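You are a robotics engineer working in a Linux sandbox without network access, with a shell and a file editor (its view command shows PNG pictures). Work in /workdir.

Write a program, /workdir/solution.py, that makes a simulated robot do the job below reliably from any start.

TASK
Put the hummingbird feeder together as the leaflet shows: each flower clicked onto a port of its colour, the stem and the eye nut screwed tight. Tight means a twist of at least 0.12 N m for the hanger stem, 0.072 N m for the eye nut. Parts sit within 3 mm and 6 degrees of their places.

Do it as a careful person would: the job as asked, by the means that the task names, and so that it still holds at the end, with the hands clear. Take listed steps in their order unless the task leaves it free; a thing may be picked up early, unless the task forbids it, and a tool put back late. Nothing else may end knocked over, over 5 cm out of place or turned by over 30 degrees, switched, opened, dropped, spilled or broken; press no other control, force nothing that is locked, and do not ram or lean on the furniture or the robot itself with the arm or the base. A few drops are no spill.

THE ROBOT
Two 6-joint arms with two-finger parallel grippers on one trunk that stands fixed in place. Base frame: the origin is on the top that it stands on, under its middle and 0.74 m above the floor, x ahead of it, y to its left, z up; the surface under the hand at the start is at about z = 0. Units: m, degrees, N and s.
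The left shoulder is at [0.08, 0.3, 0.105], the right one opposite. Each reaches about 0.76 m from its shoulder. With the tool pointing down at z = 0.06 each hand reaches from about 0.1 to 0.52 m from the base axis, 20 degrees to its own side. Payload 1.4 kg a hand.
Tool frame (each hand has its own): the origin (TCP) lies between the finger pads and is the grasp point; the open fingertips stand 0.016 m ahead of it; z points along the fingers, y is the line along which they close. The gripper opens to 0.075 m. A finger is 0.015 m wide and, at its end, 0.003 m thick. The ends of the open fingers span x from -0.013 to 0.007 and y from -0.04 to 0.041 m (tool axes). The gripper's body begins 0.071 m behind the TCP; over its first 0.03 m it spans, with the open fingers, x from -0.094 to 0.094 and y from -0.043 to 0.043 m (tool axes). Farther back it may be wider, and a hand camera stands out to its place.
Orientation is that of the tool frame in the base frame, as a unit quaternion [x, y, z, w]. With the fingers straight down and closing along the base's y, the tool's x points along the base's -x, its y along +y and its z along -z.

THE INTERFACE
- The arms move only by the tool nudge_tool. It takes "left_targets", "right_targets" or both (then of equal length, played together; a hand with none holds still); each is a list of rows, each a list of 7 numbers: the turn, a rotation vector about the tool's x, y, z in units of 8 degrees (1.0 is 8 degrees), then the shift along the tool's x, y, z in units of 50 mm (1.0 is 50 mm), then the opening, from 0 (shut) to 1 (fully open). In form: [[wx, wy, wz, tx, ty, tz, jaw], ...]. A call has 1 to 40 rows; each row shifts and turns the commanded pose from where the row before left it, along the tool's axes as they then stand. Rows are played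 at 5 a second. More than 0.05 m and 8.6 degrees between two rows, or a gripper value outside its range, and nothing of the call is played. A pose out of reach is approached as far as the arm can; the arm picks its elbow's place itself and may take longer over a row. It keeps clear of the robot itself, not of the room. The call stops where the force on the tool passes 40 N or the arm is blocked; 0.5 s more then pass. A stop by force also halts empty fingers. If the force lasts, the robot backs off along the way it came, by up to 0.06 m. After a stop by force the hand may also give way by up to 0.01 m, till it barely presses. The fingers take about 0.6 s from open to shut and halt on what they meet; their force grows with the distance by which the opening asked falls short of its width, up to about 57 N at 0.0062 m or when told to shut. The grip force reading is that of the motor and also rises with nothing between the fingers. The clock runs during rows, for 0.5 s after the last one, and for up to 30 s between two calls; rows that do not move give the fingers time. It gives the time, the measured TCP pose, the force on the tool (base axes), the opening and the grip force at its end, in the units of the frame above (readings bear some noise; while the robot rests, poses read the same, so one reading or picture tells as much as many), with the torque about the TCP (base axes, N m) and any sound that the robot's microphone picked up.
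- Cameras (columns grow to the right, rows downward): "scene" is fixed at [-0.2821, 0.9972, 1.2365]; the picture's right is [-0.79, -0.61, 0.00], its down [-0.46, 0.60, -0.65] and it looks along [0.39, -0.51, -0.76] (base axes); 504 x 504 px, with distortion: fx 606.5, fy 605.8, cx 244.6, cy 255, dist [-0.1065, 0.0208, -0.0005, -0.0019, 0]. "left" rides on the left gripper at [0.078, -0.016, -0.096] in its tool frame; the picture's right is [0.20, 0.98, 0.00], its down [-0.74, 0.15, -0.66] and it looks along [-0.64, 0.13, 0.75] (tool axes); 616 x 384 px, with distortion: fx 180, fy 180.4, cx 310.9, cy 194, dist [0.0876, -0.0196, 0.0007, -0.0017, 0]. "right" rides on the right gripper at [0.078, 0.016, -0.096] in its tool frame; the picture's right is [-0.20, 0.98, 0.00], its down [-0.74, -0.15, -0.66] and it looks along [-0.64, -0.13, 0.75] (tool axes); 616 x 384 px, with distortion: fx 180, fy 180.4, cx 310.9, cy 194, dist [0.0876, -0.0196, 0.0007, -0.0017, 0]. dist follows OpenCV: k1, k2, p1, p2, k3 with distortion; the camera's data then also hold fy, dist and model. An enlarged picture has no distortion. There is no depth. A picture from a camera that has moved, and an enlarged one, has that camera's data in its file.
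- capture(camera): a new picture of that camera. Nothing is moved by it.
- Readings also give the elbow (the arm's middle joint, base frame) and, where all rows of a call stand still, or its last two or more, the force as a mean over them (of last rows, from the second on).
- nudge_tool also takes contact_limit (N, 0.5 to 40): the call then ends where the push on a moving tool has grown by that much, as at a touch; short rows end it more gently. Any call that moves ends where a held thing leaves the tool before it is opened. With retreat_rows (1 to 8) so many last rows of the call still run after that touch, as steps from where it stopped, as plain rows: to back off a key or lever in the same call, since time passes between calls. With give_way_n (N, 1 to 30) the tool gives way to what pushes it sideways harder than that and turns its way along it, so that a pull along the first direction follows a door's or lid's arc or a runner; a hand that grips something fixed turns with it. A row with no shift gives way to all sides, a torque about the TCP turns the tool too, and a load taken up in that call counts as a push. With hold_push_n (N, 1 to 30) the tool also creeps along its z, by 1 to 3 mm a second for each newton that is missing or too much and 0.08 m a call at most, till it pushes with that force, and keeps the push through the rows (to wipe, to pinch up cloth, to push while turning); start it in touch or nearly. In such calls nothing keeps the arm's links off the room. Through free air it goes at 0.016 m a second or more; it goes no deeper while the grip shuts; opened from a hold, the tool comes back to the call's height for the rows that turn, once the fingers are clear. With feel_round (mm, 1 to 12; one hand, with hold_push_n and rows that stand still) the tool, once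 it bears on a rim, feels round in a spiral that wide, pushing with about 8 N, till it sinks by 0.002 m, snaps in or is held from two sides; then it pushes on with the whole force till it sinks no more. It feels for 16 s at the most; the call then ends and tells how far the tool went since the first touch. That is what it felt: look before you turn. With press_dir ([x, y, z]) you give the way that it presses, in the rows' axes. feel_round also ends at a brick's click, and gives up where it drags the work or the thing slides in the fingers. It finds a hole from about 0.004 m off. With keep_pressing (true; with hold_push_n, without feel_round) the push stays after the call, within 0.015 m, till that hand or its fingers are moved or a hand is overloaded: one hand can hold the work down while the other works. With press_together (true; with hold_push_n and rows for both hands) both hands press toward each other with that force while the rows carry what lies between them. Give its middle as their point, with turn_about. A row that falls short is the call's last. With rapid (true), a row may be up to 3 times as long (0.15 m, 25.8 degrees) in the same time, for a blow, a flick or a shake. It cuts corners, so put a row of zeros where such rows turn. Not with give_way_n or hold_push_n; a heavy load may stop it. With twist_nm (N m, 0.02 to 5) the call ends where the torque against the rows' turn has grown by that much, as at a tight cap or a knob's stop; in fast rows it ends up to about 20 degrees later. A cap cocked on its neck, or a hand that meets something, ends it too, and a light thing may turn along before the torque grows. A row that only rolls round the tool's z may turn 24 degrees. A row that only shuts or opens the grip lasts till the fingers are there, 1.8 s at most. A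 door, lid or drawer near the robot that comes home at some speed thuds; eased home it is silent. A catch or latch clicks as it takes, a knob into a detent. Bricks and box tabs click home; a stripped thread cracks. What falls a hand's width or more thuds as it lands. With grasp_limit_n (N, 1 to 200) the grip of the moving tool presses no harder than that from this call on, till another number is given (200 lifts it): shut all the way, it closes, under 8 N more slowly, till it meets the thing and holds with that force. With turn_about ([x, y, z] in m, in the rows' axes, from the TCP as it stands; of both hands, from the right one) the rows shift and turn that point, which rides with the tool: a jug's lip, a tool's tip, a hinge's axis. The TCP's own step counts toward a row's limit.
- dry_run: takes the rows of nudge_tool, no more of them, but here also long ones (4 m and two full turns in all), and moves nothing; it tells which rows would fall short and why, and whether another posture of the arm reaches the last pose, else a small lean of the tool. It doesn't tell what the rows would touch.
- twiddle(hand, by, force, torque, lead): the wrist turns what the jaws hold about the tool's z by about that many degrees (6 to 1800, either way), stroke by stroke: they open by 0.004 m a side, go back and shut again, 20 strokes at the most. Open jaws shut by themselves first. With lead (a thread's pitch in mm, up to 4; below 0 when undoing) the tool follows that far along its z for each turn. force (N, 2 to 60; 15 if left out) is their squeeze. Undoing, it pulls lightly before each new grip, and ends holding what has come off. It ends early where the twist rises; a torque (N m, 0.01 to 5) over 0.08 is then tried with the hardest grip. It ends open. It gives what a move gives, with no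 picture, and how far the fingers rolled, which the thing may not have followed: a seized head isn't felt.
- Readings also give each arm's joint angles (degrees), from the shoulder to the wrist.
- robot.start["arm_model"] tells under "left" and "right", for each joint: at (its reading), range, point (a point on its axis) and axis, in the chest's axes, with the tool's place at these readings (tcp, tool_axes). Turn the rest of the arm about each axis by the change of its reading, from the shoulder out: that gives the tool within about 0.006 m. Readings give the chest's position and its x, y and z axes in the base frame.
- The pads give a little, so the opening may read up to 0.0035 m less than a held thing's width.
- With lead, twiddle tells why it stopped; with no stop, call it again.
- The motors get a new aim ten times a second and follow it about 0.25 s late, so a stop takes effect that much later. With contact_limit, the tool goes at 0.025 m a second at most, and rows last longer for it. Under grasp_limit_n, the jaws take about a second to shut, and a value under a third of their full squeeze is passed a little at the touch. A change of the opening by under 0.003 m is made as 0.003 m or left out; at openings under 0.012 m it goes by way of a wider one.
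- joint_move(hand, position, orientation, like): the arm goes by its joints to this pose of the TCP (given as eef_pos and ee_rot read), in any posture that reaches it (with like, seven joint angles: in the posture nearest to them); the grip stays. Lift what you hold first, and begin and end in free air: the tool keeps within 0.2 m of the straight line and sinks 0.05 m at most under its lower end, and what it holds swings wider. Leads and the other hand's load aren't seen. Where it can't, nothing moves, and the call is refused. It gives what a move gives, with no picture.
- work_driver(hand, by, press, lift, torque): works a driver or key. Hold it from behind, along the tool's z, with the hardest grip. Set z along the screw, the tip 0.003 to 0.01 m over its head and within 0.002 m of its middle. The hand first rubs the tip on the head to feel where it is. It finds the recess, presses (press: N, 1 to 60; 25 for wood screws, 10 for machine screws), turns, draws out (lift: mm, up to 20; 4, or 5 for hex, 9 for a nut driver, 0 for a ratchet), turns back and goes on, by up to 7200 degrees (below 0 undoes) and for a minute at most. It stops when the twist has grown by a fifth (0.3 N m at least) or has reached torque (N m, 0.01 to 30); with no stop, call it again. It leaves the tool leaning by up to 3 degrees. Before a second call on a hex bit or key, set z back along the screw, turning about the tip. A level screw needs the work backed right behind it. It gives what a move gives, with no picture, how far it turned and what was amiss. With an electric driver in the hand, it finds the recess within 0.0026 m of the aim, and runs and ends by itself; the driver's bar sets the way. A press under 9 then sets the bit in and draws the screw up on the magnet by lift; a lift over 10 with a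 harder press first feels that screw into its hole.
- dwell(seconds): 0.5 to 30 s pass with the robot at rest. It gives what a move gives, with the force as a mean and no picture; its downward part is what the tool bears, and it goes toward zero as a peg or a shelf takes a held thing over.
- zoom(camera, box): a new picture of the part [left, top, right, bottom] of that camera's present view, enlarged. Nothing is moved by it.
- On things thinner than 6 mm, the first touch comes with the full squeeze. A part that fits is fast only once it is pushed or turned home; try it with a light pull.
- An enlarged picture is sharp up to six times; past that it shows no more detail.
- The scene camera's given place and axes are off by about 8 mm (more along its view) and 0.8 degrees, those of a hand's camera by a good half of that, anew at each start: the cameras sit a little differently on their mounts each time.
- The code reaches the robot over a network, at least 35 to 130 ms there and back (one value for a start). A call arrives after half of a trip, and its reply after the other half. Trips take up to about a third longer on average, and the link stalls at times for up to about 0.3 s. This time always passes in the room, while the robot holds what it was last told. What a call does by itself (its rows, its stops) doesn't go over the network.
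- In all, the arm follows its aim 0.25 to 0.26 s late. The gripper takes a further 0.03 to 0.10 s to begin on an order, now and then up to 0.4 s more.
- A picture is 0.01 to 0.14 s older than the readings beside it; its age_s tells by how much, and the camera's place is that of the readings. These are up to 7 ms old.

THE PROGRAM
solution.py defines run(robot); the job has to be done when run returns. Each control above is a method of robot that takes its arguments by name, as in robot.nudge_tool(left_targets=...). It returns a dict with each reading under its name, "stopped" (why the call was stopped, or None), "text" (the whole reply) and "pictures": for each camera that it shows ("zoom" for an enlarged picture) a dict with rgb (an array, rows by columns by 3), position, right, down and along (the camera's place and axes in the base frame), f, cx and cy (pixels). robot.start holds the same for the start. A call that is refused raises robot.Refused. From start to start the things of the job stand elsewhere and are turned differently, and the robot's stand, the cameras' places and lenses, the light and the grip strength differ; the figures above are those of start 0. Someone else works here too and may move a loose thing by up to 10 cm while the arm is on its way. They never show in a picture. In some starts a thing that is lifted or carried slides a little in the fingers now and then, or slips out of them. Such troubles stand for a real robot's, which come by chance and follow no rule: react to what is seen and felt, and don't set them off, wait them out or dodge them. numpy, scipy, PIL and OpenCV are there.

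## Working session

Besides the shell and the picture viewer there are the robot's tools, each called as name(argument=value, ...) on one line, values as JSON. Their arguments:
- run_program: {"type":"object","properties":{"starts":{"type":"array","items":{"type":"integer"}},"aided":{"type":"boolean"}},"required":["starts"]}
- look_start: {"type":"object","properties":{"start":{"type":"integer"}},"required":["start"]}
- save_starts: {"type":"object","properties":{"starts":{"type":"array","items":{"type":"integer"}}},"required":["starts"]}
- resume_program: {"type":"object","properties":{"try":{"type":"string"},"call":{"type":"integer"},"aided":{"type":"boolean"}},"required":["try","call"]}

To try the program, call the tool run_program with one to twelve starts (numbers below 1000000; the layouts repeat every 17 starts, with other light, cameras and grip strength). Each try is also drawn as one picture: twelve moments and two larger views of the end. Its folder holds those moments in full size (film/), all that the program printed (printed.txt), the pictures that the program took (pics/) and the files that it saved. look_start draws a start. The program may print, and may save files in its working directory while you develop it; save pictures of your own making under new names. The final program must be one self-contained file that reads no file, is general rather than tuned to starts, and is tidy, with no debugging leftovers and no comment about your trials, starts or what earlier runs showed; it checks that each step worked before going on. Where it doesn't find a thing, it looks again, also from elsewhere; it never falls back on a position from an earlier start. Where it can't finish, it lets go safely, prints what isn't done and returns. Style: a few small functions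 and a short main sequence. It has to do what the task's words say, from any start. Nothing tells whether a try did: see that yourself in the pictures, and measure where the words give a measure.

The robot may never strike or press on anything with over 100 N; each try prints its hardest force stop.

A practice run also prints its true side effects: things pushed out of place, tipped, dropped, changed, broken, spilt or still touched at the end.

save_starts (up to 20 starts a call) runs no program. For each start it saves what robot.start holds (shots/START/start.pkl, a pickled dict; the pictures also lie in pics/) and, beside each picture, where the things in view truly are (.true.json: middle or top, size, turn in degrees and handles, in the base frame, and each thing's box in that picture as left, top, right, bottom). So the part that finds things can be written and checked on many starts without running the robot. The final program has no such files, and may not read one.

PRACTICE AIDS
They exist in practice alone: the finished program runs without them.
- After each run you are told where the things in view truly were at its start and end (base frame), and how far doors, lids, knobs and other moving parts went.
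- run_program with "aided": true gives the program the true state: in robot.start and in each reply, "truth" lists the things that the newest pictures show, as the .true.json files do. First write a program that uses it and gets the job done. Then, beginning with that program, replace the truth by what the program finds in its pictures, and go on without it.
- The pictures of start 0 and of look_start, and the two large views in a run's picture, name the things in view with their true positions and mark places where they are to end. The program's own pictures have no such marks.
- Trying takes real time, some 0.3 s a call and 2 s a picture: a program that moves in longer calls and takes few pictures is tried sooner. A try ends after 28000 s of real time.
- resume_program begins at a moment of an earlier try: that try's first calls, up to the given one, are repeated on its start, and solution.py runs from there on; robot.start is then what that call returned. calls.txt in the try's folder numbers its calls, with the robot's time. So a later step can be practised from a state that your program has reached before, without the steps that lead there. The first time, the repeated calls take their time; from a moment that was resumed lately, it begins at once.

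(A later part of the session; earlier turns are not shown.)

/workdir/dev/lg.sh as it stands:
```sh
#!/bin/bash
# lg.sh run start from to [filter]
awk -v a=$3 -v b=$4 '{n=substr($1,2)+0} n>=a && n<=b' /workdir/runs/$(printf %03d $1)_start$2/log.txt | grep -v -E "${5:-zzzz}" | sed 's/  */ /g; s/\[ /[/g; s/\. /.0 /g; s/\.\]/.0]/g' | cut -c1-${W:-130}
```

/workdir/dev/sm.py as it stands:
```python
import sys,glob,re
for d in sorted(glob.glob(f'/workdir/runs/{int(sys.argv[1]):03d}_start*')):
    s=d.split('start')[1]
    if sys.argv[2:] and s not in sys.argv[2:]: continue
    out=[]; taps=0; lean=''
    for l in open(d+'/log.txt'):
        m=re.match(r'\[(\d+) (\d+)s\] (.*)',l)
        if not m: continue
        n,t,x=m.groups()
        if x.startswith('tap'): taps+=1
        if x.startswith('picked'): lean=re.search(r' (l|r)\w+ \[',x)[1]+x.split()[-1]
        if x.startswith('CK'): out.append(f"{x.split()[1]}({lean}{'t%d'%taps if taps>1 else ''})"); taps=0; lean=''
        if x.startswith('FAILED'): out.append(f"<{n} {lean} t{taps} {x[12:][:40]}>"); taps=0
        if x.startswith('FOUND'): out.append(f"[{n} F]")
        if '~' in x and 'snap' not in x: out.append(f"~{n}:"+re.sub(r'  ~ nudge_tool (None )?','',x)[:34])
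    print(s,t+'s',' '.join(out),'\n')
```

run_program(starts=[82,72,73,74,79,70,83,71,76,84,75,78])

```text
start 82: the program ran to its end; ended at 475 s after 496 calls; force stops 0; side effects: none; picture: runs/027_start82/film.png
truly, at the start (base frame, m): nectar basin middle [0.238, 0.277, 0.042], turned 93.0 degrees; perch ring middle [0.284, 0.498, 0.006], turned -85.0 degrees; feeder cover middle [0.236, 0.03, 0.011], turned -125.0 degrees; sealing ring middle [0.283, 0.771, 0.004], turned -117.0 degrees; rain guard middle [0.52, 0.136, 0.014], turned 26.0 degrees; ant moat middle [0.249, -0.223, 0.013], turned 153.0 degrees; white feeding flower middle [0.137, -0.118, 0.006], turned -119.0 degrees; yellow feeding flower middle [0.161, -0.233, 0.006], turned 67.0 degrees; white feeding flower middle [0.385, 0.055, 0.006], turned -104.0 degrees; white feeding flower middle [-0.001, 0.082, 0.006], turned -77.0 degrees; hanger stem middle [0.251, 0.681, 0.061], turned -103.0 degrees; eye nut middle [0.029, 0.645, 0.013], turned 165.0 degrees; leaflet middle [0.54, 0.486, 0.133], turned -95.0 degrees; notched upright middle [0.315, -0.665, 0.043], turned -82.0 degrees
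truly, at the end (base frame, m): nectar basin middle [0.226, 0.028, 0.042], turned 42.0 degrees; perch ring middle [0.225, 0.029, 0.036], turned 171.0 degrees; feeder cover middle [0.226, 0.028, 0.053], turned -128.0 degrees; sealing ring middle [0.283, 0.771, 0.004], turned -117.0 degrees; rain guard middle [0.52, 0.136, 0.014], turned 26.0 degrees; ant moat middle [0.249, -0.223, 0.013], turned 153.0 degrees; yellow feeding flower middle [0.218, -0.024, 0.054], turned -84.0 degrees; white feeding flower middle [0.176, 0.008, 0.054], turned 176.0 degrees; yellow feeding flower middle [0.184, 0.061, 0.054], turned 112.0 degrees; white feeding flower middle [0.267, -0.005, 0.054], turned -164.0 degrees; yellow feeding flower middle [0.275, 0.047, 0.054], turned -100.0 degrees; white feeding flower middle [-0.001, 0.082, 0.006], turned -77.0 degrees; hanger stem middle [0.251, 0.681, 0.061], turned -103.0 degrees; eye nut middle [0.029, 0.645, 0.013], turned 165.0 degrees; leaflet middle [0.54, 0.486, 0.133], turned -95.0 degrees
lution.py", line 1657, in _fi
    if DEV['fails']>MAXFAIL: raise RuntimeError('too many failures')
                             ^^^^^^^^^^^^^^^^^^^^^^^^^^^^^^^^^^^^^^^
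RuntimeError: too many failures

last CK 8 fails 7 real 1072 cpu 62 rss 167

start 72: the program ran to its end; ended at 1183 s after 966 calls; force stops 0; side effects: none; picture: runs/027_start72/film.png
truly, at the start (base frame, m): nectar basin middle [0.278, -0.224, 0.042], turned -87.0 degrees; perch ring middle [0.301, 0.008, 0.006], turned -76.0 degrees; feeder cover middle [0.235, -0.45, 0.011], turned -70.0 degrees; sealing ring middle [0.123, -0.054, 0.004], turned 161.0 degrees; rain guard middle [0.462, -0.369, 0.014], turned -95.0 degrees; ant moat middle [0.418, -0.504, 0.013], turned -79.0 degrees; yellow feeding flower middle [0.401, -0.589, 0.006], turned 157.0 degrees; white feeding flower middle [0.113, -0.589, 0.006], turned 178.0 degrees; yellow feeding flower middle [0.291, -0.688, 0.006], turned -142.0 degrees; yellow feeding flower middle [0.278, -0.611, 0.006], turned 2.0 degrees; white feeding flower middle [0.444, -0.67, 0.006], turned 65.0 degrees; hanger stem middle [0.218, 0.206, 0.061], turned -129.0 degrees; eye nut middle [0.061, 0.106, 0.013], turned -164.0 degrees; leaflet middle [0.571, -0.076, 0.133], turned -89.0 degrees
truly, at the end (base frame, m): nectar basin middle [0.257, 0.042, 0.042], turned -64.0 degrees; perch ring middle [0.257, 0.042, 0.036], turned -85.0 degrees; feeder cover middle [0.258, 0.043, 0.053], turned 15.0 degrees; rain guard middle [0.258, 0.043, 0.142], turned -22.0 degrees; ant moat middle [0.258, 0.042, 0.169], turned 36.0 degrees; yellow feeding flower middle [0.206, 0.056, 0.054], turned -93.0 degrees; white feeding flower middle [0.244, 0.094, 0.054], turned -152.0 degrees; yellow feeding flower middle [0.295, 0.08, 0.054], turned -21.0 degrees; white feeding flower middle [0.22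, 0.005, 0.054], turned -64.0 degrees; yellow feeding flower middle [0.271, -0.008, 0.054], turned 104.0 degrees; eye nut middle [0.257, 0.042, 0.202], turned 132.0 degrees
last CK 17 fails 0 real 2832 cpu 44 rss 167

start 73: the program ran to its end; ended at 972 s after 797 calls; force stops 0; side effects: none; picture: runs/027_start73/film.png
truly, at the start (base frame, m): nectar basin middle [0.257, 0.265, 0.042], turned -97.0 degrees; perch ring middle [0.136, 0.527, 0.006], turned 65.0 degrees; feeder cover middle [0.185, 0.057, 0.011], turned -103.0 degrees; sealing ring middle [0.031, 0.749, 0.004], turned -169.0 degrees; rain guard middle [0.522, 0.183, 0.014], turned 138.0 degrees; ant moat middle [0.454, 0.007, 0.013], turned 89.0 degrees; yellow feeding flower middle [0.304, -0.275, 0.006], turned 73.0 degrees; white feeding flower middle [0.252, -0.17, 0.006], turned -89.0 degrees; yellow feeding flower middle [0.333, -0.064, 0.006], turned 46.0 degrees; white feeding flower middle [0.259, -0.081, 0.006], turned -89.0 degrees; yellow feeding flower middle [0.141, -0.117, 0.006], turned 165.0 degrees; white feeding flower middle [0.419, -0.205, 0.006], turned 9.0 degrees; hanger stem middle [0.322, 0.574, 0.061], turned -96.0 degrees; eye nut middle [0.387, 0.729, 0.013], turned -171.0 degrees; leaflet middle [0.558, 0.52, 0.133], turned -89.0 degrees; notched upright middle [0.315, -0.665, 0.043], turned -82.0 degrees
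truly, at the end (base frame, m): nectar basin middle [0.259, 0.083, 0.042], turned -158.0 degrees; perch ring middle [0.259, 0.083, 0.036], turned -68.0 degrees; feeder cover middle [0.258, 0.082, 0.053], turned -108.0 degrees; rain guard middle [0.259, 0.083, 0.142], turned 93.0 degrees; ant moat middle [0.259, 0.084, 0.169], turned 81.0 degrees; yellow feeding flower middle [0.297, 0.118, 0.054], turned 112.0 degrees; white feeding flower middle [0.309, 0.066, 0.054], turned -73.0 degrees; yellow feeding flower middle [0.27, 0.03, 0.054], turned 41.0 degrees; white feeding flower middle [0.247, 0.134, 0.054], turned 41.0 degrees; hanger stem middle [0.259, 0.083, 0.132], turned 123.0 degrees; eye nut middle [0.259, 0.083, 0.202], turned 2.0 degrees; notched upright middle [0.315, -0.665, 0.043], turned -82.0 degrees; green treat drum middle [0.205, -0.675, 0.019], turned -83.0 degrees; notched upright middle [0.315, -0.74, 0.043], turned -96.0 degrees; treat cup middle [0.085, -0.72, 0.018], turned -90.0 degrees; leaflet middle [0.558, 0.52, 0.133], turned -89.0 degrees
last CK 17 fails 0 real 2423 cpu 43 rss 170

start 74: the program ran to its end; ended at 1122 s after 898 calls; force stops 0; side effects: none; picture: runs/027_start74/film.png
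truly, at the start (base frame, m): nectar basin middle [0.243, -0.113, 0.042], turned -169.0 degrees; perch ring middle [0.305, 0.149, 0.006], turned -169.0 degrees; feeder cover middle [0.224, -0.349, 0.011], turned -103.0 degrees; sealing ring middle [0.07, 0.049, 0.004], turned -76.0 degrees; rain guard middle [0.422, -0.28, 0.014], turned -91.0 degrees; ant moat middle [0.556, -0.466, 0.013], turned 136.0 degrees; yellow feeding flower middle [0.208, -0.51, 0.006], turned -169.0 degrees; white feeding flower middle [0.354, -0.42, 0.006], turned 2.0 degrees; yellow feeding flower middle [0.239, -0.604, 0.006], turned -29.0 degrees; white feeding flower middle [0.423, -0.433, 0.006], turned -144.0 degrees; yellow feeding flower middle [0.596, -0.221, 0.006], turned -34.0 degrees; white feeding flower middle [0.438, -0.085, 0.006], turned -121.0 degrees; hanger stem middle [0.342, 0.315, 0.061], turned -96.0 degrees; eye nut middle [0.048, 0.136, 0.013], turned 145.0 degrees; leaflet middle [0.626, 0.071, 0.133], turned -88.0 degrees
truly, at the end (base frame, m): nectar basin middle [0.236, 0.024, 0.042], turned -172.0 degrees; perch ring middle [0.236, 0.023, 0.036], turned -161.0 degrees; feeder cover middle [0.236, 0.024, 0.053], turned -20.0 degrees; rain guard middle [0.235, 0.023, 0.142], turned -39.0 degrees; ant moat middle [0.236, 0.023, 0.169], turned -144.0 degrees; yellow feeding flower middle [0.202, 0.065, 0.054], turned 13.0 degrees; yellow feeding flower middle [0.217, -0.026, 0.054], turned -23.0 degrees; white feeding flower middle [0.184, 0.015, 0.054], turned -116.0 degrees; hanger stem middle [0.236, 0.024, 0.132], turned 160.0 degrees; eye nut middle [0.236, 0.024, 0.202], turned 34.0 degrees
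last CK 17 fails 4 real 2515 cpu 58 rss 167

start 79: the program ran to its end; ended at 875 s after 655 calls; force stops 0; side effects: none; picture: runs/027_start79/film.png
truly, at the start (base frame, m): nectar basin middle [0.27, -0.088, 0.042], turned -74.0 degrees; perch ring middle [0.289, 0.192, 0.006], turned -57.0 degrees; feeder cover middle [0.302, -0.322, 0.011], turned -166.0 degrees; sealing ring middle [0.379, 0.397, 0.004], turned 32.0 degrees; rain guard middle [0.495, -0.226, 0.014], turned -151.0 degrees; ant moat middle [0.563, -0.379, 0.013], turned 56.0 degrees; yellow feeding flower middle [0.121, -0.185, 0.006], turned -72.0 degrees; white feeding flower middle [0.266, -0.462, 0.006], turned -41.0 degrees; yellow feeding flower middle [0.256, -0.546, 0.006], turned -150.0 degrees; white feeding flower middle [0.206, -0.6, 0.006], turned 64.0 degrees; yellow feeding flower middle [0.473, -0.515, 0.006], turned -167.0 degrees; white feeding flower middle [0.051, -0.452, 0.006], turned -24.0 degrees; hanger stem middle [0.29, 0.369, 0.061], turned -72.0 degrees; eye nut middle [0.476, 0.159, 0.013], turned 132.0 degrees; leaflet middle [0.625, 0.092, 0.133], turned -91.0 degrees
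truly, at the end (base frame, m): nectar basin middle [0.248, 0.024, 0.042], turned -109.0 degrees; perch ring middle [0.248, 0.025, 0.036], turned -160.0 degrees; feeder cover middle [0.248, 0.025, 0.053], turned -161.0 degrees; sealing ring middle [0.248, 0.025, 0.068], turned -127.0 degrees; rain guard middle [0.248, 0.024, 0.142], turned -122.0 degrees; ant moat middle [0.247, 0.023, 0.169], turned 119.0 degrees; yellow feeding flower middle [0.214, -0.015, 0.054], turned -84.0 degrees; white feeding flower middle [0.196, 0.035, 0.054], turned 36.0 degrees; yellow feeding flower middle [0.231, 0.075, 0.054], turned -116.0 degrees; yellow feeding flower middle [0.3, 0.015, 0.054], turned -109.0 degrees; white feeding flower middle [0.266, -0.025, 0.054], turned 136.0 degrees; hanger stem middle [0.248, 0.024, 0.132], turned 156.0 degrees; eye nut middle [0.248, 0.024, 0.202], turned -6.0 degrees
last CK 17 fails 0 real 2193 cpu 38 rss 167

start 70: the program ran to its end; ended at 1008 s after 752 calls; force stops 0; side effects: none; picture: runs/027_start70/film.png
truly, at the start (base frame, m): nectar basin middle [0.274, 0.04, 0.042], turned -68.0 degrees; perch ring middle [0.303, 0.274, 0.006], turned 89.0 degrees; feeder cover middle [0.278, -0.187, 0.011], turned 91.0 degrees; rain guard middle [0.551, -0.089, 0.014], turned -136.0 degrees; ant moat middle [0.412, -0.296, 0.013], turned -16.0 degrees; yellow feeding flower middle [0.435, -0.421, 0.006], turned -79.0 degrees; white feeding flower middle [0.151, -0.265, 0.006], turned 47.0 degrees; yellow feeding flower middle [0.212, -0.308, 0.006], turned -4.0 degrees; white feeding flower middle [0.537, -0.29, 0.006], turned -71.0 degrees; yellow feeding flower middle [0.221, -0.372, 0.006],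 turned -177.0 degrees; white feeding flower middle [0.101, -0.061, 0.006], turned 81.0 degrees; hanger stem middle [0.308, 0.418, 0.061], turned -119.0 degrees; eye nut middle [0.231, 0.486, 0.013], turned 149.0 degrees; leaflet middle [0.574, 0.27, 0.133], turned -100.0 degrees
truly, at the end (base frame, m): nectar basin middle [0.234, 0.018, 0.042], turned -75.0 degrees; perch ring middle [0.234, 0.02, 0.036], turned 69.0 degrees; feeder cover middle [0.235, 0.018, 0.053], turned 128.0 degrees; rain guard middle [0.234, 0.019, 0.142], turned -100.0 degrees; ant moat middle [0.234, 0.017, 0.169], turned 58.0 degrees; white feeding flower middle [0.193, -0.014, 0.054], turned 178.0 degrees; yellow feeding flower middle [0.242, -0.034, 0.054], turned 96.0 degrees; white feeding flower middle [0.284, -0.002, 0.054], turned -16.0 degrees; yellow feeding flower middle [0.185, 0.038, 0.054], turned -79.0 degrees; white feeding flower middle [0.227, 0.071, 0.054], turned 129.0 degrees; hanger stem middle [0.234, 0.018, 0.132], turned 129.0 degrees; eye nut middle [0.234, 0.018, 0.202], turned 9.0 degrees; leaflet middle [0.574, 0.27, 0.133], turned -100.0 degrees
last CK 17 fails 1 real 2474 cpu 36 rss 167

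start 83: the program ran to its end; ended at 929 s after 769 calls; force stops 0; side effects: none; picture: runs/027_start83/film.png
truly, at the start (base frame, m): nectar basin middle [0.23, -0.025, 0.042], turned -87.0 degrees; perch ring middle [0.317, 0.209, 0.006], turned -81.0 degrees; feeder cover middle [0.235, -0.25, 0.011], turned -70.0 degrees; sealing ring middle [0.333, 0.415, 0.004], turned -29.0 degrees; rain guard middle [0.4, -0.185, 0.014], turned -90.0 degrees; ant moat middle [0.205, -0.45, 0.013], turned 101.0 degrees; yellow feeding flower middle [0.4, -0.294, 0.006], turned 7.0 degrees; white feeding flower middle [0.37, -0.415, 0.006], turned -107.0 degrees; yellow feeding flower middle [0.384, -0.47, 0.006], turned 99.0 degrees; white feeding flower middle [0.031, -0.15, 0.006], turned -171.0 degrees; yellow feeding flower middle [0.268, -0.395, 0.006], turned -174.0 degrees; white feeding flower middle [0.033, -0.421, 0.006], turned -48.0 degrees; hanger stem middle [0.345, 0.367, 0.061], turned -64.0 degrees; eye nut middle [0.157, 0.255, 0.013], turned -6.0 degrees; leaflet middle [0.577, 0.059, 0.133], turned -91.0 degrees
truly, at the end (base frame, m): nectar basin middle [0.241, 0.03, 0.042], turned -101.0 degrees; perch ring middle [0.241, 0.03, 0.036], turned -128.0 degrees; feeder cover middle [0.241, 0.03, 0.053], turned -50.0 degrees; sealing ring middle [0.24, 0.03, 0.068], turned -112.0 degrees; rain guard middle [0.24, 0.029, 0.142], turned -67.0 degrees; ant moat middle [0.24, 0.03, 0.169], turned -133.0 degrees; yellow feeding flower middle [0.201, -0.005, 0.054], turned 80.0 degrees; yellow feeding flower middle [0.231, 0.082, 0.054], turned -169.0 degrees; white feeding flower middle [0.191, 0.047, 0.054], turned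 83.0 degrees; yellow feeding flower middle [0.291, 0.012, 0.054], turned -176.0 degrees; hanger stem middle [0.241, 0.03, 0.132], turned 156.0 degrees; eye nut middle [0.241, 0.03, 0.202], turned 5.0 degrees
last CK 17 fails 2 real 2186 cpu 39 rss 167

start 71: the program ran to its end; ended at 1093 s after 845 calls; force stops 0; side effects: none; picture: runs/027_start71/film.png
truly, at the start (base frame, m): nectar basin middle [0.365, -0.157, 0.042], turned -179.0 degrees; perch ring middle [0.24, 0.104, 0.006], turned 82.0 degrees; feeder cover middle [0.232, -0.418, 0.011], turned -53.0 degrees; sealing ring middle [0.452, 0.136, 0.004], turned -126.0 degrees; rain guard middle [0.587, -0.308, 0.014], turned 75.0 degrees; ant moat middle [0.5, -0.454, 0.013], turned 171.0 degrees; yellow feeding flower middle [0.18, -0.578, 0.006], turned 147.0 degrees; white feeding flower middle [0.245, -0.696, 0.006], turned 165.0 degrees; yellow feeding flower middle [0.406, -0.496, 0.006], turned 154.0 degrees; white feeding flower middle [0.494, -0.595, 0.006], turned -105.0 degrees; yellow feeding flower middle [0.601, -0.483, 0.006], turned -34.0 degrees; white feeding flower middle [0.199, -0.639, 0.006], turned 139.0 degrees; hanger stem middle [0.427, 0.22, 0.061], turned -84.0 degrees; eye nut middle [0.351, 0.331, 0.013], turned -173.0 degrees; leaflet middle [0.603, 0.032, 0.133], turned -86.0 degrees
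truly, at the end (base frame, m): nectar basin middle [0.22, 0.026, 0.042], turned 178.0 degrees; perch ring middle [0.219, 0.026, 0.036], turned 29.0 degrees; feeder cover middle [0.22, 0.026, 0.053], turned 9.0 degrees; sealing ring middle [0.219, 0.026, 0.068], turned 137.0 degrees; rain guard middle [0.22, 0.027, 0.142], turned 131.0 degrees; ant moat middle [0.22, 0.026, 0.169], turned -49.0 degrees; yellow feeding flower middle [0.228, -0.026, 0.054], turned -117.0 degrees; white feeding flower middle [0.269, 0.007, 0.054], turned -119.0 degrees; white feeding flower middle [0.179, -0.007, 0.054], turned -118.0 degrees; hanger stem middle [0.22, 0.026, 0.132], turned 165.0 degrees; eye nut middle [0.22, 0.026, 0.202], turned 12.0 degrees
last CK 17 fails 0 real 2454 cpu 66 rss 196

start 76: the program ran to its end; ended at 1378 s after 1061 calls; force stops 0; side effects: none; picture: runs/027_start76/film.png
truly, at the start (base frame, m): nectar basin middle [0.324, 0.216, 0.042], turned -106.0 degrees; perch ring middle [0.206, 0.494, 0.006], turned -4.0 degrees; feeder cover middle [0.204, -0.026, 0.011], turned 130.0 degrees; sealing ring middle [0.282, 0.725, 0.004], turned 33.0 degrees; rain guard middle [0.591, 0.073, 0.014], turned -134.0 degrees; ant moat middle [0.337, -0.304, 0.013], turned -46.0 degrees; yellow feeding flower middle [0.553, -0.189, 0.006], turned 82.0 degrees; white feeding flower middle [0.404, 0.032, 0.006], turned 149.0 degrees; yellow feeding flower middle [0.164, -0.178, 0.006], turned 5.0 degrees; white feeding flower middle [0.097, 0.179, 0.006], turned -9.0 degrees; yellow feeding flower middle [0.55, -0.043, 0.006], turned 83.0 degrees; white feeding flower middle [0.478, -0.061, 0.006], turned -112.0 degrees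; hanger stem middle [0.391, 0.586, 0.061], turned -53.0 degrees; eye nut middle [0.343, 0.682, 0.013], turned -147.0 degrees; leaflet middle [0.624, 0.444, 0.133], turned -89.0 degrees; notched upright middle [0.365, -0.715, 0.043], turned -82.0 degrees
truly, at the end (base frame, m): nectar basin middle [0.252, 0.022, 0.042], turned -170.0 degrees; perch ring middle [0.252, 0.023, 0.036], turned -143.0 degrees; feeder cover middle [0.251, 0.023, 0.053], turned 133.0 degrees; rain guard middle [0.252, 0.022, 0.142], turned 145.0 degrees; ant moat middle [0.252, 0.023, 0.169], turned -7.0 degrees; white feeding flower middle [0.302, 0.007, 0.054], turned 87.0 degrees; yellow feeding flower middle [0.2, 0.038, 0.054], turned 21.0 degrees; white feeding flower middle [0.239, 0.074, 0.054], turned -58.0 degrees; yellow feeding flower middle [0.263, -0.029, 0.054], turned 113.0 degrees; white feeding flower middle [0.212, -0.013, 0.054], turned -123.0 degrees; hanger stem middle [0.252, 0.022, 0.132], turned 145.0 degrees; eye nut middle [0.252, 0.022, 0.202], turned -49.0 degrees; green treat drum middle [0.255, -0.725, 0.019], turned -83.0 degrees; notched upright middle [0.365, -0.715, 0.043], turned -82.0 degrees; treat cup middle [0.135, -0.77, 0.018], turned -90.0 degrees; notched upright middle [0.365, -0.79, 0.043], turned -96.0 degrees
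last CK 17 fails 3 real 3146 cpu 77 rss 196

start 84: the program ran to its end; ended at 931 s after 721 calls; force stops 0; side effects: none; picture: runs/027_start84/film.png
truly, at the start (base frame, m): nectar basin middle [0.295, -0.231, 0.042], turned -93.0 degrees; perch ring middle [0.232, 0.038, 0.006], turned -86.0 degrees; feeder cover middle [0.275, -0.438, 0.011], turned -101.0 degrees; sealing ring middle [0.307, 0.211, 0.004], turned -177.0 degrees; rain guard middle [0.488, -0.405, 0.014], turned 91.0 degrees; ant moat middle [0.097, -0.514, 0.013], turned 172.0 degrees; yellow feeding flower middle [0.148, -0.437, 0.006], turned -156.0 degrees; yellow feeding flower middle [0.326, -0.581, 0.006], turned -99.0 degrees; white feeding flower middle [0.052, -0.706, 0.006], turned 106.0 degrees; yellow feeding flower middle [0.105, -0.64, 0.006], turned 105.0 degrees; white feeding flower middle [0.441, -0.576, 0.006], turned 98.0 degrees; hanger stem middle [0.434, 0.17, 0.061], turned -57.0 degrees; eye nut middle [0.127, 0.197, 0.013], turned -111.0 degrees; leaflet middle [0.562, -0.095, 0.133], turned -95.0 degrees
truly, at the end (base frame, m): nectar basin middle [0.247, 0.026, 0.042], turned -54.0 degrees; perch ring middle [0.247, 0.026, 0.036], turned -81.0 degrees; feeder cover middle [0.246, 0.026, 0.053], turned -23.0 degrees; sealing ring middle [0.247, 0.027, 0.068], turned 118.0 degrees; rain guard middle [0.248, 0.025, 0.142], turned 164.0 degrees; ant moat middle [0.248, 0.026, 0.169], turned -28.0 degrees; yellow feeding flower middle [0.225, -0.022, 0.054], turned -38.0 degrees; white feeding flower middle [0.194, 0.02, 0.054], turned -59.0 degrees; yellow feeding flower middle [0.215, 0.069, 0.054], turned -18.0 degrees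; white feeding flower middle [0.278, -0.016, 0.054], turned 178.0 degrees; hanger stem middle [0.247, 0.026, 0.132], turned -148.0 degrees; eye nut middle [0.247, 0.026, 0.202], turned -155.0 degrees
last CK 17 fails 0 real 2149 cpu 38 rss 167

start 75: the program ran to its end; ended at 1060 s after 921 calls; force stops 0; side effects: none; picture: runs/027_start75/film.png
truly, at the start (base frame, m): nectar basin middle [0.175, -0.111, 0.042], turned -91.0 degrees; perch ring middle [0.29, 0.176, 0.006], turned 2.0 degrees; feeder cover middle [0.269, -0.325, 0.011], turned 97.0 degrees; sealing ring middle [0.146, 0.215, 0.004], turned 148.0 degrees; rain guard middle [0.445, -0.234, 0.014], turned -96.0 degrees; ant moat middle [0.547, -0.392, 0.013], turned -11.0 degrees; yellow feeding flower middle [0.112, -0.536, 0.006], turned -24.0 degrees; white feeding flower middle [0.122, -0.394, 0.006], turned -13.0 degrees; yellow feeding flower middle [0.232, -0.509, 0.006], turned -81.0 degrees; white feeding flower middle [0.56, -0.227, 0.006], turned 47.0 degrees; yellow feeding flower middle [0.339, -0.508, 0.006], turned 154.0 degrees; white feeding flower middle [0.405, -0.462, 0.006], turned -52.0 degrees; hanger stem middle [0.248, 0.346, 0.061], turned -122.0 degrees; eye nut middle [0.125, 0.116, 0.013], turned -149.0 degrees; leaflet middle [0.584, 0.073, 0.133], turned -99.0 degrees
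truly, at the end (base frame, m): nectar basin middle [0.243, -0.004, 0.042], turned -141.0 degrees; perch ring middle [0.243, -0.004, 0.036], turned -66.0 degrees; feeder cover middle [0.243, -0.004, 0.053], turned 113.0 degrees; rain guard middle [0.244, -0.003, 0.142], turned -66.0 degrees; ant moat middle [0.244, -0.004, 0.169], turned 85.0 degrees; yellow feeding flower middle [0.201, 0.028, 0.054], turned -11.0 degrees; white feeding flower middle [0.195, -0.025, 0.054], turned 54.0 degrees; white feeding flower middle [0.286, -0.035, 0.054], turned -70.0 degrees; eye nut middle [0.243, -0.004, 0.202], turned -130.0 degrees
last CK 17 fails 4 real 2640 cpu 53 rss 167

start 78: the program ran to its end; ended at 1064 s after 861 calls; force stops 0; side effects: none; picture: runs/027_start78/film.png
truly, at the start (base frame, m): nectar basin middle [0.262, 0.205, 0.042], turned -78.0 degrees; perch ring middle [0.353, 0.449, 0.006], turned 89.0 degrees; feeder cover middle [0.162, -0.01, 0.011], turned 164.0 degrees; sealing ring middle [0.064, 0.458, 0.004], turned 47.0 degrees; rain guard middle [0.451, 0.094, 0.014], turned -170.0 degrees; ant moat middle [0.517, -0.073, 0.013], turned 41.0 degrees; yellow feeding flower middle [0.186, -0.252, 0.006], turned -49.0 degrees; white feeding flower middle [0.128, -0.147, 0.006], turned 161.0 degrees; yellow feeding flower middle [0.444, -0.178, 0.006], turned 127.0 degrees; white feeding flower middle [0.247, -0.154, 0.006], turned 95.0 degrees; yellow feeding flower middle [0.34, -0.28, 0.006], turned 80.0 degrees; white feeding flower middle [0.254, -0.204, 0.006], turned 21.0 degrees; hanger stem middle [0.467, 0.587, 0.061], turned -74.0 degrees; eye nut middle [0.26, 0.6, 0.013], turned 61.0 degrees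; leaflet middle [0.64, 0.389, 0.133], turned -90.0 degrees; notched upright middle [0.365, -0.715, 0.043], turned -82.0 degrees
truly, at the end (base frame, m): nectar basin middle [0.234, 0.017, 0.042], turned -121.0 degrees; perch ring middle [0.234, 0.018, 0.036], turned -12.0 degrees; feeder cover middle [0.233, 0.018, 0.053], turned 169.0 degrees; sealing ring middle [0.234, 0.018, 0.068], turned -132.0 degrees; rain guard middle [0.235, 0.018, 0.142], turned 149.0 degrees; ant moat middle [0.234, 0.017, 0.169], turned 146.0 degrees; yellow feeding flower middle [0.273, -0.017, 0.054], turned 25.0 degrees; white feeding flower middle [0.223, -0.034, 0.054], turned 161.0 degrees; yellow feeding flower middle [0.183, 0.001, 0.054], turned 141.0 degrees; white feeding flower middle [0.194, 0.053, 0.054], turned 109.0 degrees; yellow feeding flower middle [0.244, 0.07, 0.054], turned -152.0 degrees; white feeding flower middle [0.284, 0.035, 0.054], turned 58.0 degrees; hanger stem middle [0.234, 0.017, 0.132], turned -178.0 degrees; eye nut middle [0.234, 0.017, 0.202], turned 15.0 degrees; green treat drum middle [0.255, -0.725, 0.019], turned -83.0 degrees; notched upright middle [0.365, -0.715, 0.043], turned -82.0 degrees
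last CK 17 fails 0 real 2613 cpu 70 rss 195
```

```bash
cd /workdir/dev; python3 sm.py 27; grep -c GUARDED /workdir/runs/027*/log.txt | sed 's/.*runs.027_//; s/.log.txt//' | tr '\n' ' '
```

```text
70 1008s 0() 1(l0) 2(r7) 3(l7) 4(r1) 5(r1) 6(r8) 7(l0) ~247:right hand out of reach, approache ~249:right hand out of reach, approache ~250:right hand out of reach, approache ~251:right hand out of reach, approache <253  t0 white flower is in the way of the finger> 8(r8) 9(r16) 10(l0t2) 11(l15) 12() 13(r32) 14(r23) 15(l24t3) 16() 17() 

71 1093s 0() 1(r2) 2(r0) 3(r7) 4(r0) 5(r1) 6(r0) 7(r0) 8(r16) 9(r8) 10(l16) 11(l16) 12() 13(r32t8) 14(r24) 15(l23t2) 16() 17() 

72 1183s 0() 1(r0) 2(r0) 3(r7) 4(r17t3) 5(r1) 6(r16t8) ~381:right hand out of reach, approache ~382:right hand out of reach, approache 7(r0) 8(r1) 9(r0) 10(l1) 11(l7t2) 12() 13(r32) 14(r32) 15(r31t4) 16() 17() 

73 972s 0() 1(l1) 2(l1) 3(l0) 4(r1) 5(r1) 6(r16) 7(l8) 8(r16t3) 9(r16) 10(l15) 11(l8t3) 12() 13(l24) 14(l23) 15(l23) 16() 17() 

74 1122s 0() 1(l0) 2(r1) ~124:right hand out of reach, approache 3(r6) 4(r0) 5(r0) 6(r8) <241  t0 white flower is not as it was left> [244 F] 7(l16t2) 8(r0) 9(r8) 10(r8) 11(l7t2) 12() 13(r32t4) 14(r32) ~631:stopped in row 6 (left hand): the  <631 l8 t0 lying nut slipped out of the fingers> [642 F] ~725:stopped in row 5 (right hand): the <725 r1 t0 eye nut slipped out of the fingers> [728 F] <745 r39 t0 eye nut is not as it was left> [751 F] 15(r23) 16() 17() 

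75 1060s 0() 1(l1) 2(r0) 3(r0) 4(r0) <145  t0 yellow flower is not as it was left> [148 F] 5(r7) 6(r1) 7(r16) ~290:right hand out of reach, approache ~293:right hand out of reach, approache ~294:right hand out of reach, approache ~295:right hand out of reach, approache <297  t0 white flower is in the way of the finger> ~358:stopped in row 4 (right hand): the <358  t0 right arm is held up> ~360:right hand out of reach, approache ~362:right hand out of reach, approache ~363:right hand out of reach, approache ~365:right hand out of reach, approache ~366:right hand out of reach, approache ~367:right hand out of reach, approache ~368:right hand out of reach, approache <370  t0 white flower is in the way of the finger> ~414:stopped in row 17 (right hand): th ~416:right hand out of reach, approache ~420:right hand out of reach, approache ~421:right hand out of reach, approache ~423:right hand out of reach, approache 8(r1) 9(r1t3) 10(l1) 11(l16) 12() 13(r24) 14(r24) 15(l23t2) 16() 17() 

76 1378s 0() 1(l1) <98  t0 cover is not as it was left> [103 F] 2(l1) 3(l0) 4(r0) 5(r1) 6(r15) 7(l7) 8(l8) 9(r16) <505 l15 t8 sealing ring does not go on> <630 l0 t8 sealing ring does not go on> 10(l1) 11(l15) 12() 13(l39) 14(r24t2) 15(l23t2) 16() 17() 

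78 1064s 0() 1(l0) 2(l0) 3(l7) 4(r0t3) 5(r0) 6(r0) 7(r8t3) 8(r0) 9(r8) ~389:left hand out of reach, approached 10(l8t2) 11(l31) 12() 13(l32t8) 14(r24) 15(l24t3) 16() 17() 

79 875s 0() 1(l0) 2(r1) 3(r0) 4(r9) 5(r1) 6(r17) 7(r0) 8(r0) 9(r0) 10(l1) 11(l15) 12() 13(r24) 14(r24) 15(l24) 16() 17() 

82 475s 0() 1(l1) 2(l1) 3(l0) 4(r1) 5(r1) ~177:stopped in row 12 (right hand): th <177  t0 right arm is held up> ~181:right hand out of reach, approache <181  t0 right arm is held up> ~199:stopped in row 21 (left hand): the ~201:left hand out of reach, approached ~209:left hand out of reach, approached ~210:left hand out of reach, approached <213  t0 yellow flower was not caught> ~219:right hand out of reach, approache ~224:right hand out of reach, approache ~225:right hand out of reach, approache 6(r1t3) 7(l1) 8(r0) ~362:stopped in row 29 (left hand): the <362  t0 left arm is held up> ~440:right hand out of reach, approache <440  t0 right arm is held up> ~454:right hand out of reach, approache ~456:right hand out of reach, approache ~457:right hand out of reach, approache ~459:right hand out of reach, approache ~460:right hand out of reach, approache ~461:right hand out of reach, approache ~462:right hand out of reach, approache <464  t0 white flower is in the way of the finger> ~496:right hand out of reach, approache <496  t0 right arm is held up> 

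83 929s 0() 1(l1) 2(r1t2) 3(r7) 4(r0) 5(r0) 6(r7) 7(r0) 8(r0) ~298:right hand out of reach, approache ~299:right hand out of reach, approache ~301:right hand out of reach, approache ~302:right hand out of reach, approache ~303:right hand out of reach, approache ~304:right hand out of reach, approache <306  t0 white flower is in the way of the finger> ~311:stopped in row 4 (right hand): the <311  t0 right arm is held up> 9(r8) 10(l0) 11(l16) 12() 13(r24t2) 14(r24) 15(l24) 16() 17() 

84 931s 0() 1(r0) 2(r0) 3(r7) 4(r0) 5(r0) 6(r1) 7(r0) 8(r16) 9(r0) 10(l0t2) 11(l8t2) 12() 13(r24) 14(r24) 15(l15) 16() 17() 

start70:2 start71:0 start72:8 start73:0 start74:66 start75:133 start76:0 start78:0 start79:0 start82:146 start83:17 start84:0 
```

```bash
cd /workdir/dev; W=250 ./lg.sh 27 70 236 262; echo; W=230 ./lg.sh 27 83 276 330 | awk 'NR<4 || NR>12' | head -40
```

```text
[236 303s] ~ nudge_tool None heard: snap
[236 303s] press 9 [-0.3 -0.5 -0.5] tilt [-0.2 0.3] F [0.6, 0.5, 8.9]
[237 304s] click True [-0.7 -0.6 -0.3] tilt [-0.2 0.3] F [0.5, 0.3, 4.6]
[240 307s] look white flower True [230.8 74.5 53.3] tilt [-0.0 0.0]
[240 307s] look basin True [242.9 19.5 1.5] tilt [-0.3 0.9]
[240 307s] CK 7 mount white flower real 673 cpu 26
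[242 311s] travel left [45.0 -10.0 8.0 -10.0 0.0 0.0] lean 15
[243 311s] grasp right [7.0 -31.0 52.0 -21.0 0.0 -32.0]
[245 313s] look white flower True [155.0 -263.0 4.7] tilt [-0.0 0.0]
[247 316s] ~ nudge_tool None right hand out of reach, approached as far as the arm can: row 1 (row 1: the arm would meet the robot's body; short by 0.004 m and 2.0 degrees)
[248 316s] look white flower True [154.9 -263.5 4.5] tilt [-0.0 0.0]
[249 317s] ~ nudge_tool None right hand out of reach, approached as far as the arm can: row 1 (row 1: the arm would meet the robot's body; short by 0.006 m and 1.0 degrees)
[250 318s] ~ nudge_tool None right hand out of reach, approached as far as the arm can: row 2 (row 2: the arm would meet the robot's body; short by 0.007 m and 0.0 degrees)
[251 319s] ~ nudge_tool None right hand out of reach, approached as far as the arm can: row 1 (row 1: the arm would meet the robot's body; short by 0.007 m and 0.0 degrees)
[253 322s] FAILED: the white flower is in the way of the fingers
[254 322s] GUARDED right 2 pick [8.0 -31.0 52.0 -20.0 0.0 -32.0] right hand would fall short: row 2, 3, 4 (row 2: the arm would meet the robot's body; short by 0.008 m and 0.0
[255 322s] GUARDED right 3 pick [8.0 -31.0 52.0 -20.0 0.0 -32.0] right hand would fall short: row 4, 5, 6 (row 4: the arm would meet the robot's body; short by 0.024 m and 2.0
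[256 322s] grasp right [3.0 -23.0 49.0 -19.0 4.0 -27.0]
[258 324s] look white flower True [154.4 -263.9 5.4] tilt [-0.0 0.0]
[260 326s] look white flower True [154.5 -263.7 5.0 ] tilt [-0.0 0.0]
[261 328s] felt [155.4 -264.3 2.4] 9.6

[276 317s] creep [0.4 0.9 9.4] tilt [0.1 -0.0 ] F [-0.2, -0.5, 2.9]
[279 320s] held 1.00 width 26.3 [-3.0 -0.3 17.8] tilt [-0.3 -1.1]
[279 320s] look basin True [240.7 19.7 0.7] tilt [-0.5 -0.1]
[286 329s] press 16 [0.1 -0.5 -3.2] tilt [0.0 0.0] F [-0.3, 0.3, 16.3]
[287 331s] click True [-0.3 -0.3 -1.5] tilt [0.1 -0.0 ] F [-1.3, -2.2, 1.2]
[290 333s] look white flower True [263.7 -29.3 53.7] tilt [-0.0 0.0]
[290 333s] look basin True [240.3 19.3 1.3] tilt [-0.3 -0.4]
[290 333s] CK 8 mount white flower real 750 cpu 27
[291 333s] GUARDED right 22 pick [-115.0 -26.0 49.0 -24.0 -1.0 -42.0] right hand would fall short: row 22, 23, 24, 25, 26 (row 22: the arm would meet the robot's body; short by 0.0
[292 333s] GUARDED right 23 pick [-115.0 -26.0 49.0 -24.0 -1.0 -42.0] right hand would fall short: row 24, 25, 26, 27 (row 24: the arm would meet the robot's body; short by 0.004 m
[293 333s] GUARDED right 21 pick [-109.0 -32.0 51.0 -25.0 -7.0 -49.0] right hand would fall short: row 22, 23, 24, 25, 26, 27 (row 22: the arm would meet the robot's body; short by
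[294 333s] GUARDED right 21 pick [-109.0 -32.0 51.0 -25.0 -7.0 -49.0] right hand would fall short: row 22, 23, 24, 25, 26, 27 (row 22: the arm would meet the robot's body; short by
[295 333s] grasp right [-121.0 -18.0 46.0 -23.0 4.0 -37.0]
[297 339s] look white flower True [35.0 -422.6 3.9] tilt [0.0 0.0]
[298 340s] ~ nudge_tool None right hand out of reach, approached as far as the arm can: row 2 (row 2: the arm would meet the robot's body; short by 0.008 m and 1.0 degrees)
[299 341s] ~ nudge_tool None right hand out of reach, approached as far as the arm can: row 1 (row 1: the arm would meet the robot's body; short by 0.005 m and 0.0 degrees)
[300 341s] look white flower True [35.6 -422.7 4.0 ] tilt [0.0 0.0]
[301 342s] ~ nudge_tool None right hand out of reach, approached as far as the arm can: row 1 (row 1: the arm would meet the robot's body; short by 0.006 m and 0.0 degrees)
[302 342s] ~ nudge_tool None right hand out of reach, approached as far as the arm can: row 1 (row 1: the arm would meet the robot's body; short by 0.005 m and 0.0 degrees)
[303 344s] ~ nudge_tool None right hand out of reach, approached as far as the arm can: row 3 (row 3: the arm would meet the robot's body; short by 0.006 m and 0.0 degrees)
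[304 344s] ~ nudge_tool None right hand out of reach, approached as far as the arm can: row 2 (row 2: the arm would meet the robot's body; short by 0.004 m and 0.0 degrees)
[306 347s] FAILED: the white flower is in the way of the fingers
[307 347s] GUARDED right 4 pick [-107.0 -33.0 51.0 -24.0 -7.0 -51.0] right hand would fall short: row 2, 5, 6 (row 2: the arm would meet the robot's body; short by 0.003 m and 3.0
[308 347s] GUARDED right 4 pick [-107.0 -33.0 51.0 -24.0 -7.0 -51.0] right hand would fall short: row 2, 3, 5, 6 (row 2: the arm would meet the robot's body; short by 0.003 m and 
[309 347s] GUARDED right 3 pick [-124.0 -12.0 43.0 -19.0 8.0 -33.0] right hand would fall short: row 4, 5, 6 (row 4: the arm would meet the robot's body; short by 0.031 m and 0.0
[310 347s] grasp right [-124.0 -12.0 43.0 -19.0 8.0 -33.0]
[311 349s] ~ nudge_tool stopped in row 4 (right hand): the arm was blocked (arm near the robot's body); the commanded pose is now the measured one stopped in row 4 (right hand): the arm was blocked (arm near the robot's body); the
[311 349s] FAILED: the right arm is held up
[312 349s] GUARDED right 15 pick [-87.0 -26.0 49.0 -23.0 -1.0 37.0] right hand would fall short: row 14, 15, 16, 17, 18, 19, 20, 21, 22 (row 14: the arm would meet the robot's bo
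[313 349s] GUARDED right 27 pick [-87.0 -26.0 49.0 -23.0 -1.0 37.0] right hand would fall short: row 25, 26, 27, 28, 29, 30, 31, 32, 33, 34 (row 25: the arm would meet the robot'
[314 349s] GUARDED right 3 pick [-124.0 -12.0 43.0 -19.0 8.0 -33.0] right hand would fall short: row 2 (row 2: the arm would meet the robot's body; short by 0.009 m and 5.0 degre
[315 349s] GUARDED right 3 pick [-124.0 -12.0 43.0 -19.0 8.0 -33.0] right hand would fall short: row 2, 3, 4, 5 (row 2: the arm would meet the robot's body; short by 0.004 m and 
[316 349s] grasp right [-107.0 -15.0 43.0 -21.0 1.0 -15.0]
[318 351s] look white flower True [34.3 -420.9 4.4] tilt [0.0 0.0]
[320 353s] look white flower True [34.3 -420.3 3.2] tilt [0.0 0.0]
[321 355s] felt [33.7 -421.0 1.5] 6.4
[326 359s] held 1.00 width 26.0 [1.7 -0.1 17.2] tilt [0.0 0.0]
[328 361s] held 1.00 width 26.0 [1.7 -0.1 17.2] tilt [-0.4 -0.5]
[328 361s] picked white flower right [33.7 -421.0 ] lean 8
```

```bash
cd /workdir/dev; W=330 ./lg.sh 27 74 560 752 "GUARDED|creep" | head -70
```

```text
[561 723s] held 0.99 width 22.8 [17.9 -0.2 34.5] tilt [0.7 -0.0 ]
[561 723s] look basin True [240.2 25.0 0.8] tilt [0.2 0.3]
[566 728s] held 1.00 width 22.8 [17.8 -0.2 34.5] tilt [1.0 -0.5]
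[566 728s] look basin True [240.1 24.9 0.9] tilt [0.1 0.3]
[568 730s] held 1.00 width 22.8 [17.9 -0.2 34.5] tilt [0.8 -0.0 ]
[568 730s] look basin True [239.3 25.2 0.9] tilt [0.2 0.3]
[570 733s] aligned [1.4 0.2 53.2] tilt [-0.4 0.4] F [0.0, -0.7, 1.4]
[571 734s] tap [-0.6 -0.3 38.7] tilt [1.0 0.4] F [0.2, 1.3, 1.2]
[572 737s] slid [-0.8 -1.3 -0.7] tilt [-0.7 0.1] F [1.2, 2.7, 4.2]
[575 740s] look rain guard True [240.6 24.4 127.2] tilt [0.0 0.2]
[575 740s] look basin True [240.2 23.8 -0.3] tilt [0.2 0.2]
[575 740s] CK 13 mount rain guard real 1598 cpu 34
[576 740s] grasp right [-18.0 42.0 -26.0 -44.0 -1.0 -3.0]
[578 744s] look ant moat True [559.8 -470.7 2.1] tilt [0.9 -0.3]
[581 748s] look ant moat True [559.7 -469.7 2.3] tilt [1.0 -0.5]
[585 752s] held 0.99 width 54.7 [12.3 -0.3 23.9] tilt [0.9 -0.3]
[585 752s] picked ant moat right [559.7 -469.7] lean 32
[587 758s] travel right [65.0 5.0 -12.0 -22.0 -0.0 -4.0] lean 32
[588 758s] held 1.00 width 53.7 [13.6 -0.3 23.8] tilt [0.2 -0.4]
[588 758s] look basin True [241.5 23.2 -0.5] tilt [0.0 0.3]
[589 760s] bring right [58.0 7.0 -13.0 -22.0 3.0 2.0] lean 32 w 53.7
[592 763s] held 1.00 width 53.7 [13.8 -0.2 23.5] tilt [0.9 -0.3]
[592 763s] look basin True [239.3 24.7 -1.1] tilt [0.1 0.3]
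[594 765s] held 1.00 width 53.7 [13.7 -0.2 23.6] tilt [0.8 -0.1]
[594 765s] look basin True [238.7 24.4 -1.2] tilt [0.3 0.3]
[599 771s] held 1.00 width 53.7 [13.8 -0.2 23.5] tilt [1.4 0.2]
[599 771s] look basin True [239.4 24.3 -1.0 ] tilt [0.2 0.3]
[601 772s] held 1.00 width 53.7 [13.8 -0.2 23.6] tilt [0.7 -0.2]
[601 772s] look basin True [239.8 24.3 -1.1] tilt [0.1 0.4]
[603 775s] aligned [-0.7 0.3 38.9] tilt [-0.1 0.2] F [0.7, -0.8, 1.6]
[604 777s] tap [-0.0 0.7 30.7] tilt [0.4 0.2] F [0.2, -0.1, 1.6]
[605 779s] slid [2.0 0.8 1.3] tilt [-1.0 0.1] F [2.7, 2.4, 5.9]
[608 782s] look ant moat True [240.4 26.9 154.9] tilt [0.6 1.0 ]
[608 782s] look basin True [238.4 23.2 0.7] tilt [0.3 0.6]
[608 782s] CK 14 mount ant moat real 1671 cpu 35
[610 786s] travel right [-45.0 -10.0 8.0 -10.0 0.0 0.0] lean 16
[618 786s] no direct pick
[621 786s] grasp left [-80.0 -11.0 41.0 -27.0 -7.0 44.0]
[623 794s] look lying nut True [46.8 132.8 0.8] tilt [-0.6 -0.2]
[625 796s] look lying nut True [46.6 133.2 1.2] tilt [-0.4 -0.0 ]
[629 800s] held 0.98 width 39.4 [-1.0 -5.3 19.5] tilt [-0.2 -0.5]
[629 800s] picked lying nut left [46.6 133.2] lean 8
[631 803s] ~ nudge_tool stopped in row 6 (left hand): the held thing left the tool; the commanded pose is now the measured one stopped in row 6 (left hand): the held thing left the tool; the commanded pose is now the measured one
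[631 803s] FAILED: the lying nut slipped out of the fingers
[633 805s] travel left [-75.0 0.0 0.0 -6.0 0.0 0.0] lean 4
[636 808s] travel left [-50.0 0.0 0.0 -6.0 0.0 0.0] lean 4
[639 812s] travel left [45.0 -10.0 8.0 -10.0 0.0 0.0] lean 10
[641 816s] travel right [75.0 0.0 0.0 -6.0 0.0 -90.0] lean 10
[642 816s] FOUND eye nut [67.5 22.0 -0.0 ]
[644 820s] travel right [-45.0 -10.0 8.0 -10.0 0.0 0.0] lean 15
[686 820s] no direct pick
[693 820s] grasp right [77.0 10.0 19.0 -26.0 2.0 -99.0]
[695 842s] look eye nut True [66.6 21.3 -1.9] tilt [0.0 0.4]
[696 842s] grasp right [78.0 12.0 17.0 -25.0 2.0 -89.0]
[698 845s] look eye nut True [68.9 21.8 -2.1] tilt [0.1 0.3]
[700 846s] look eye nut True [69.1 22.4 -1.3] tilt [0.1 0.1]
[701 848s] felt [68.2 22.7 0.3] 11.2
[706 853s] held 0.77 width 24.5 [2.3 -0.3 15.6] tilt [0.1 0.2]
[708 855s] held 0.81 width 24.5 [2.3 -0.3 15.6] tilt [0.4 0.3]
[708 855s] picked eye nut right [68.2 22.7] lean 1
[710 862s] travel right [2.0 17.0 14.0 -27.0 1.0 16.0] lean 1
[714 867s] look eye nut True [340.1 -297.8 -1.0 ] tilt [0.0 0.4]
[714 867s] put down
[715 867s] grasp right [2.0 -5.0 36.0 -49.0 -8.0 -21.0]
[717 870s] look eye nut True [340.5 -296.8 0.7] tilt [-0.5 0.4]
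[719 872s] look eye nut True [340.7 -297.8 0.8] tilt [-0.7 0.4]
[720 875s] felt [340.0 -297.5 1.3] 12.0
[724 878s] held 0.89 width 24.7 [2.4 -0.2 18.0 ] tilt [-0.3 0.2]
[725 880s] ~ nudge_tool stopped in row 5 (right hand): the held thing left the tool; the commanded pose is now the measured one stopped in row 5 (right hand): the held thing left the tool; the commanded pose is now the measured one
[725 880s] FAILED: the eye nut slipped out of the fingers
```

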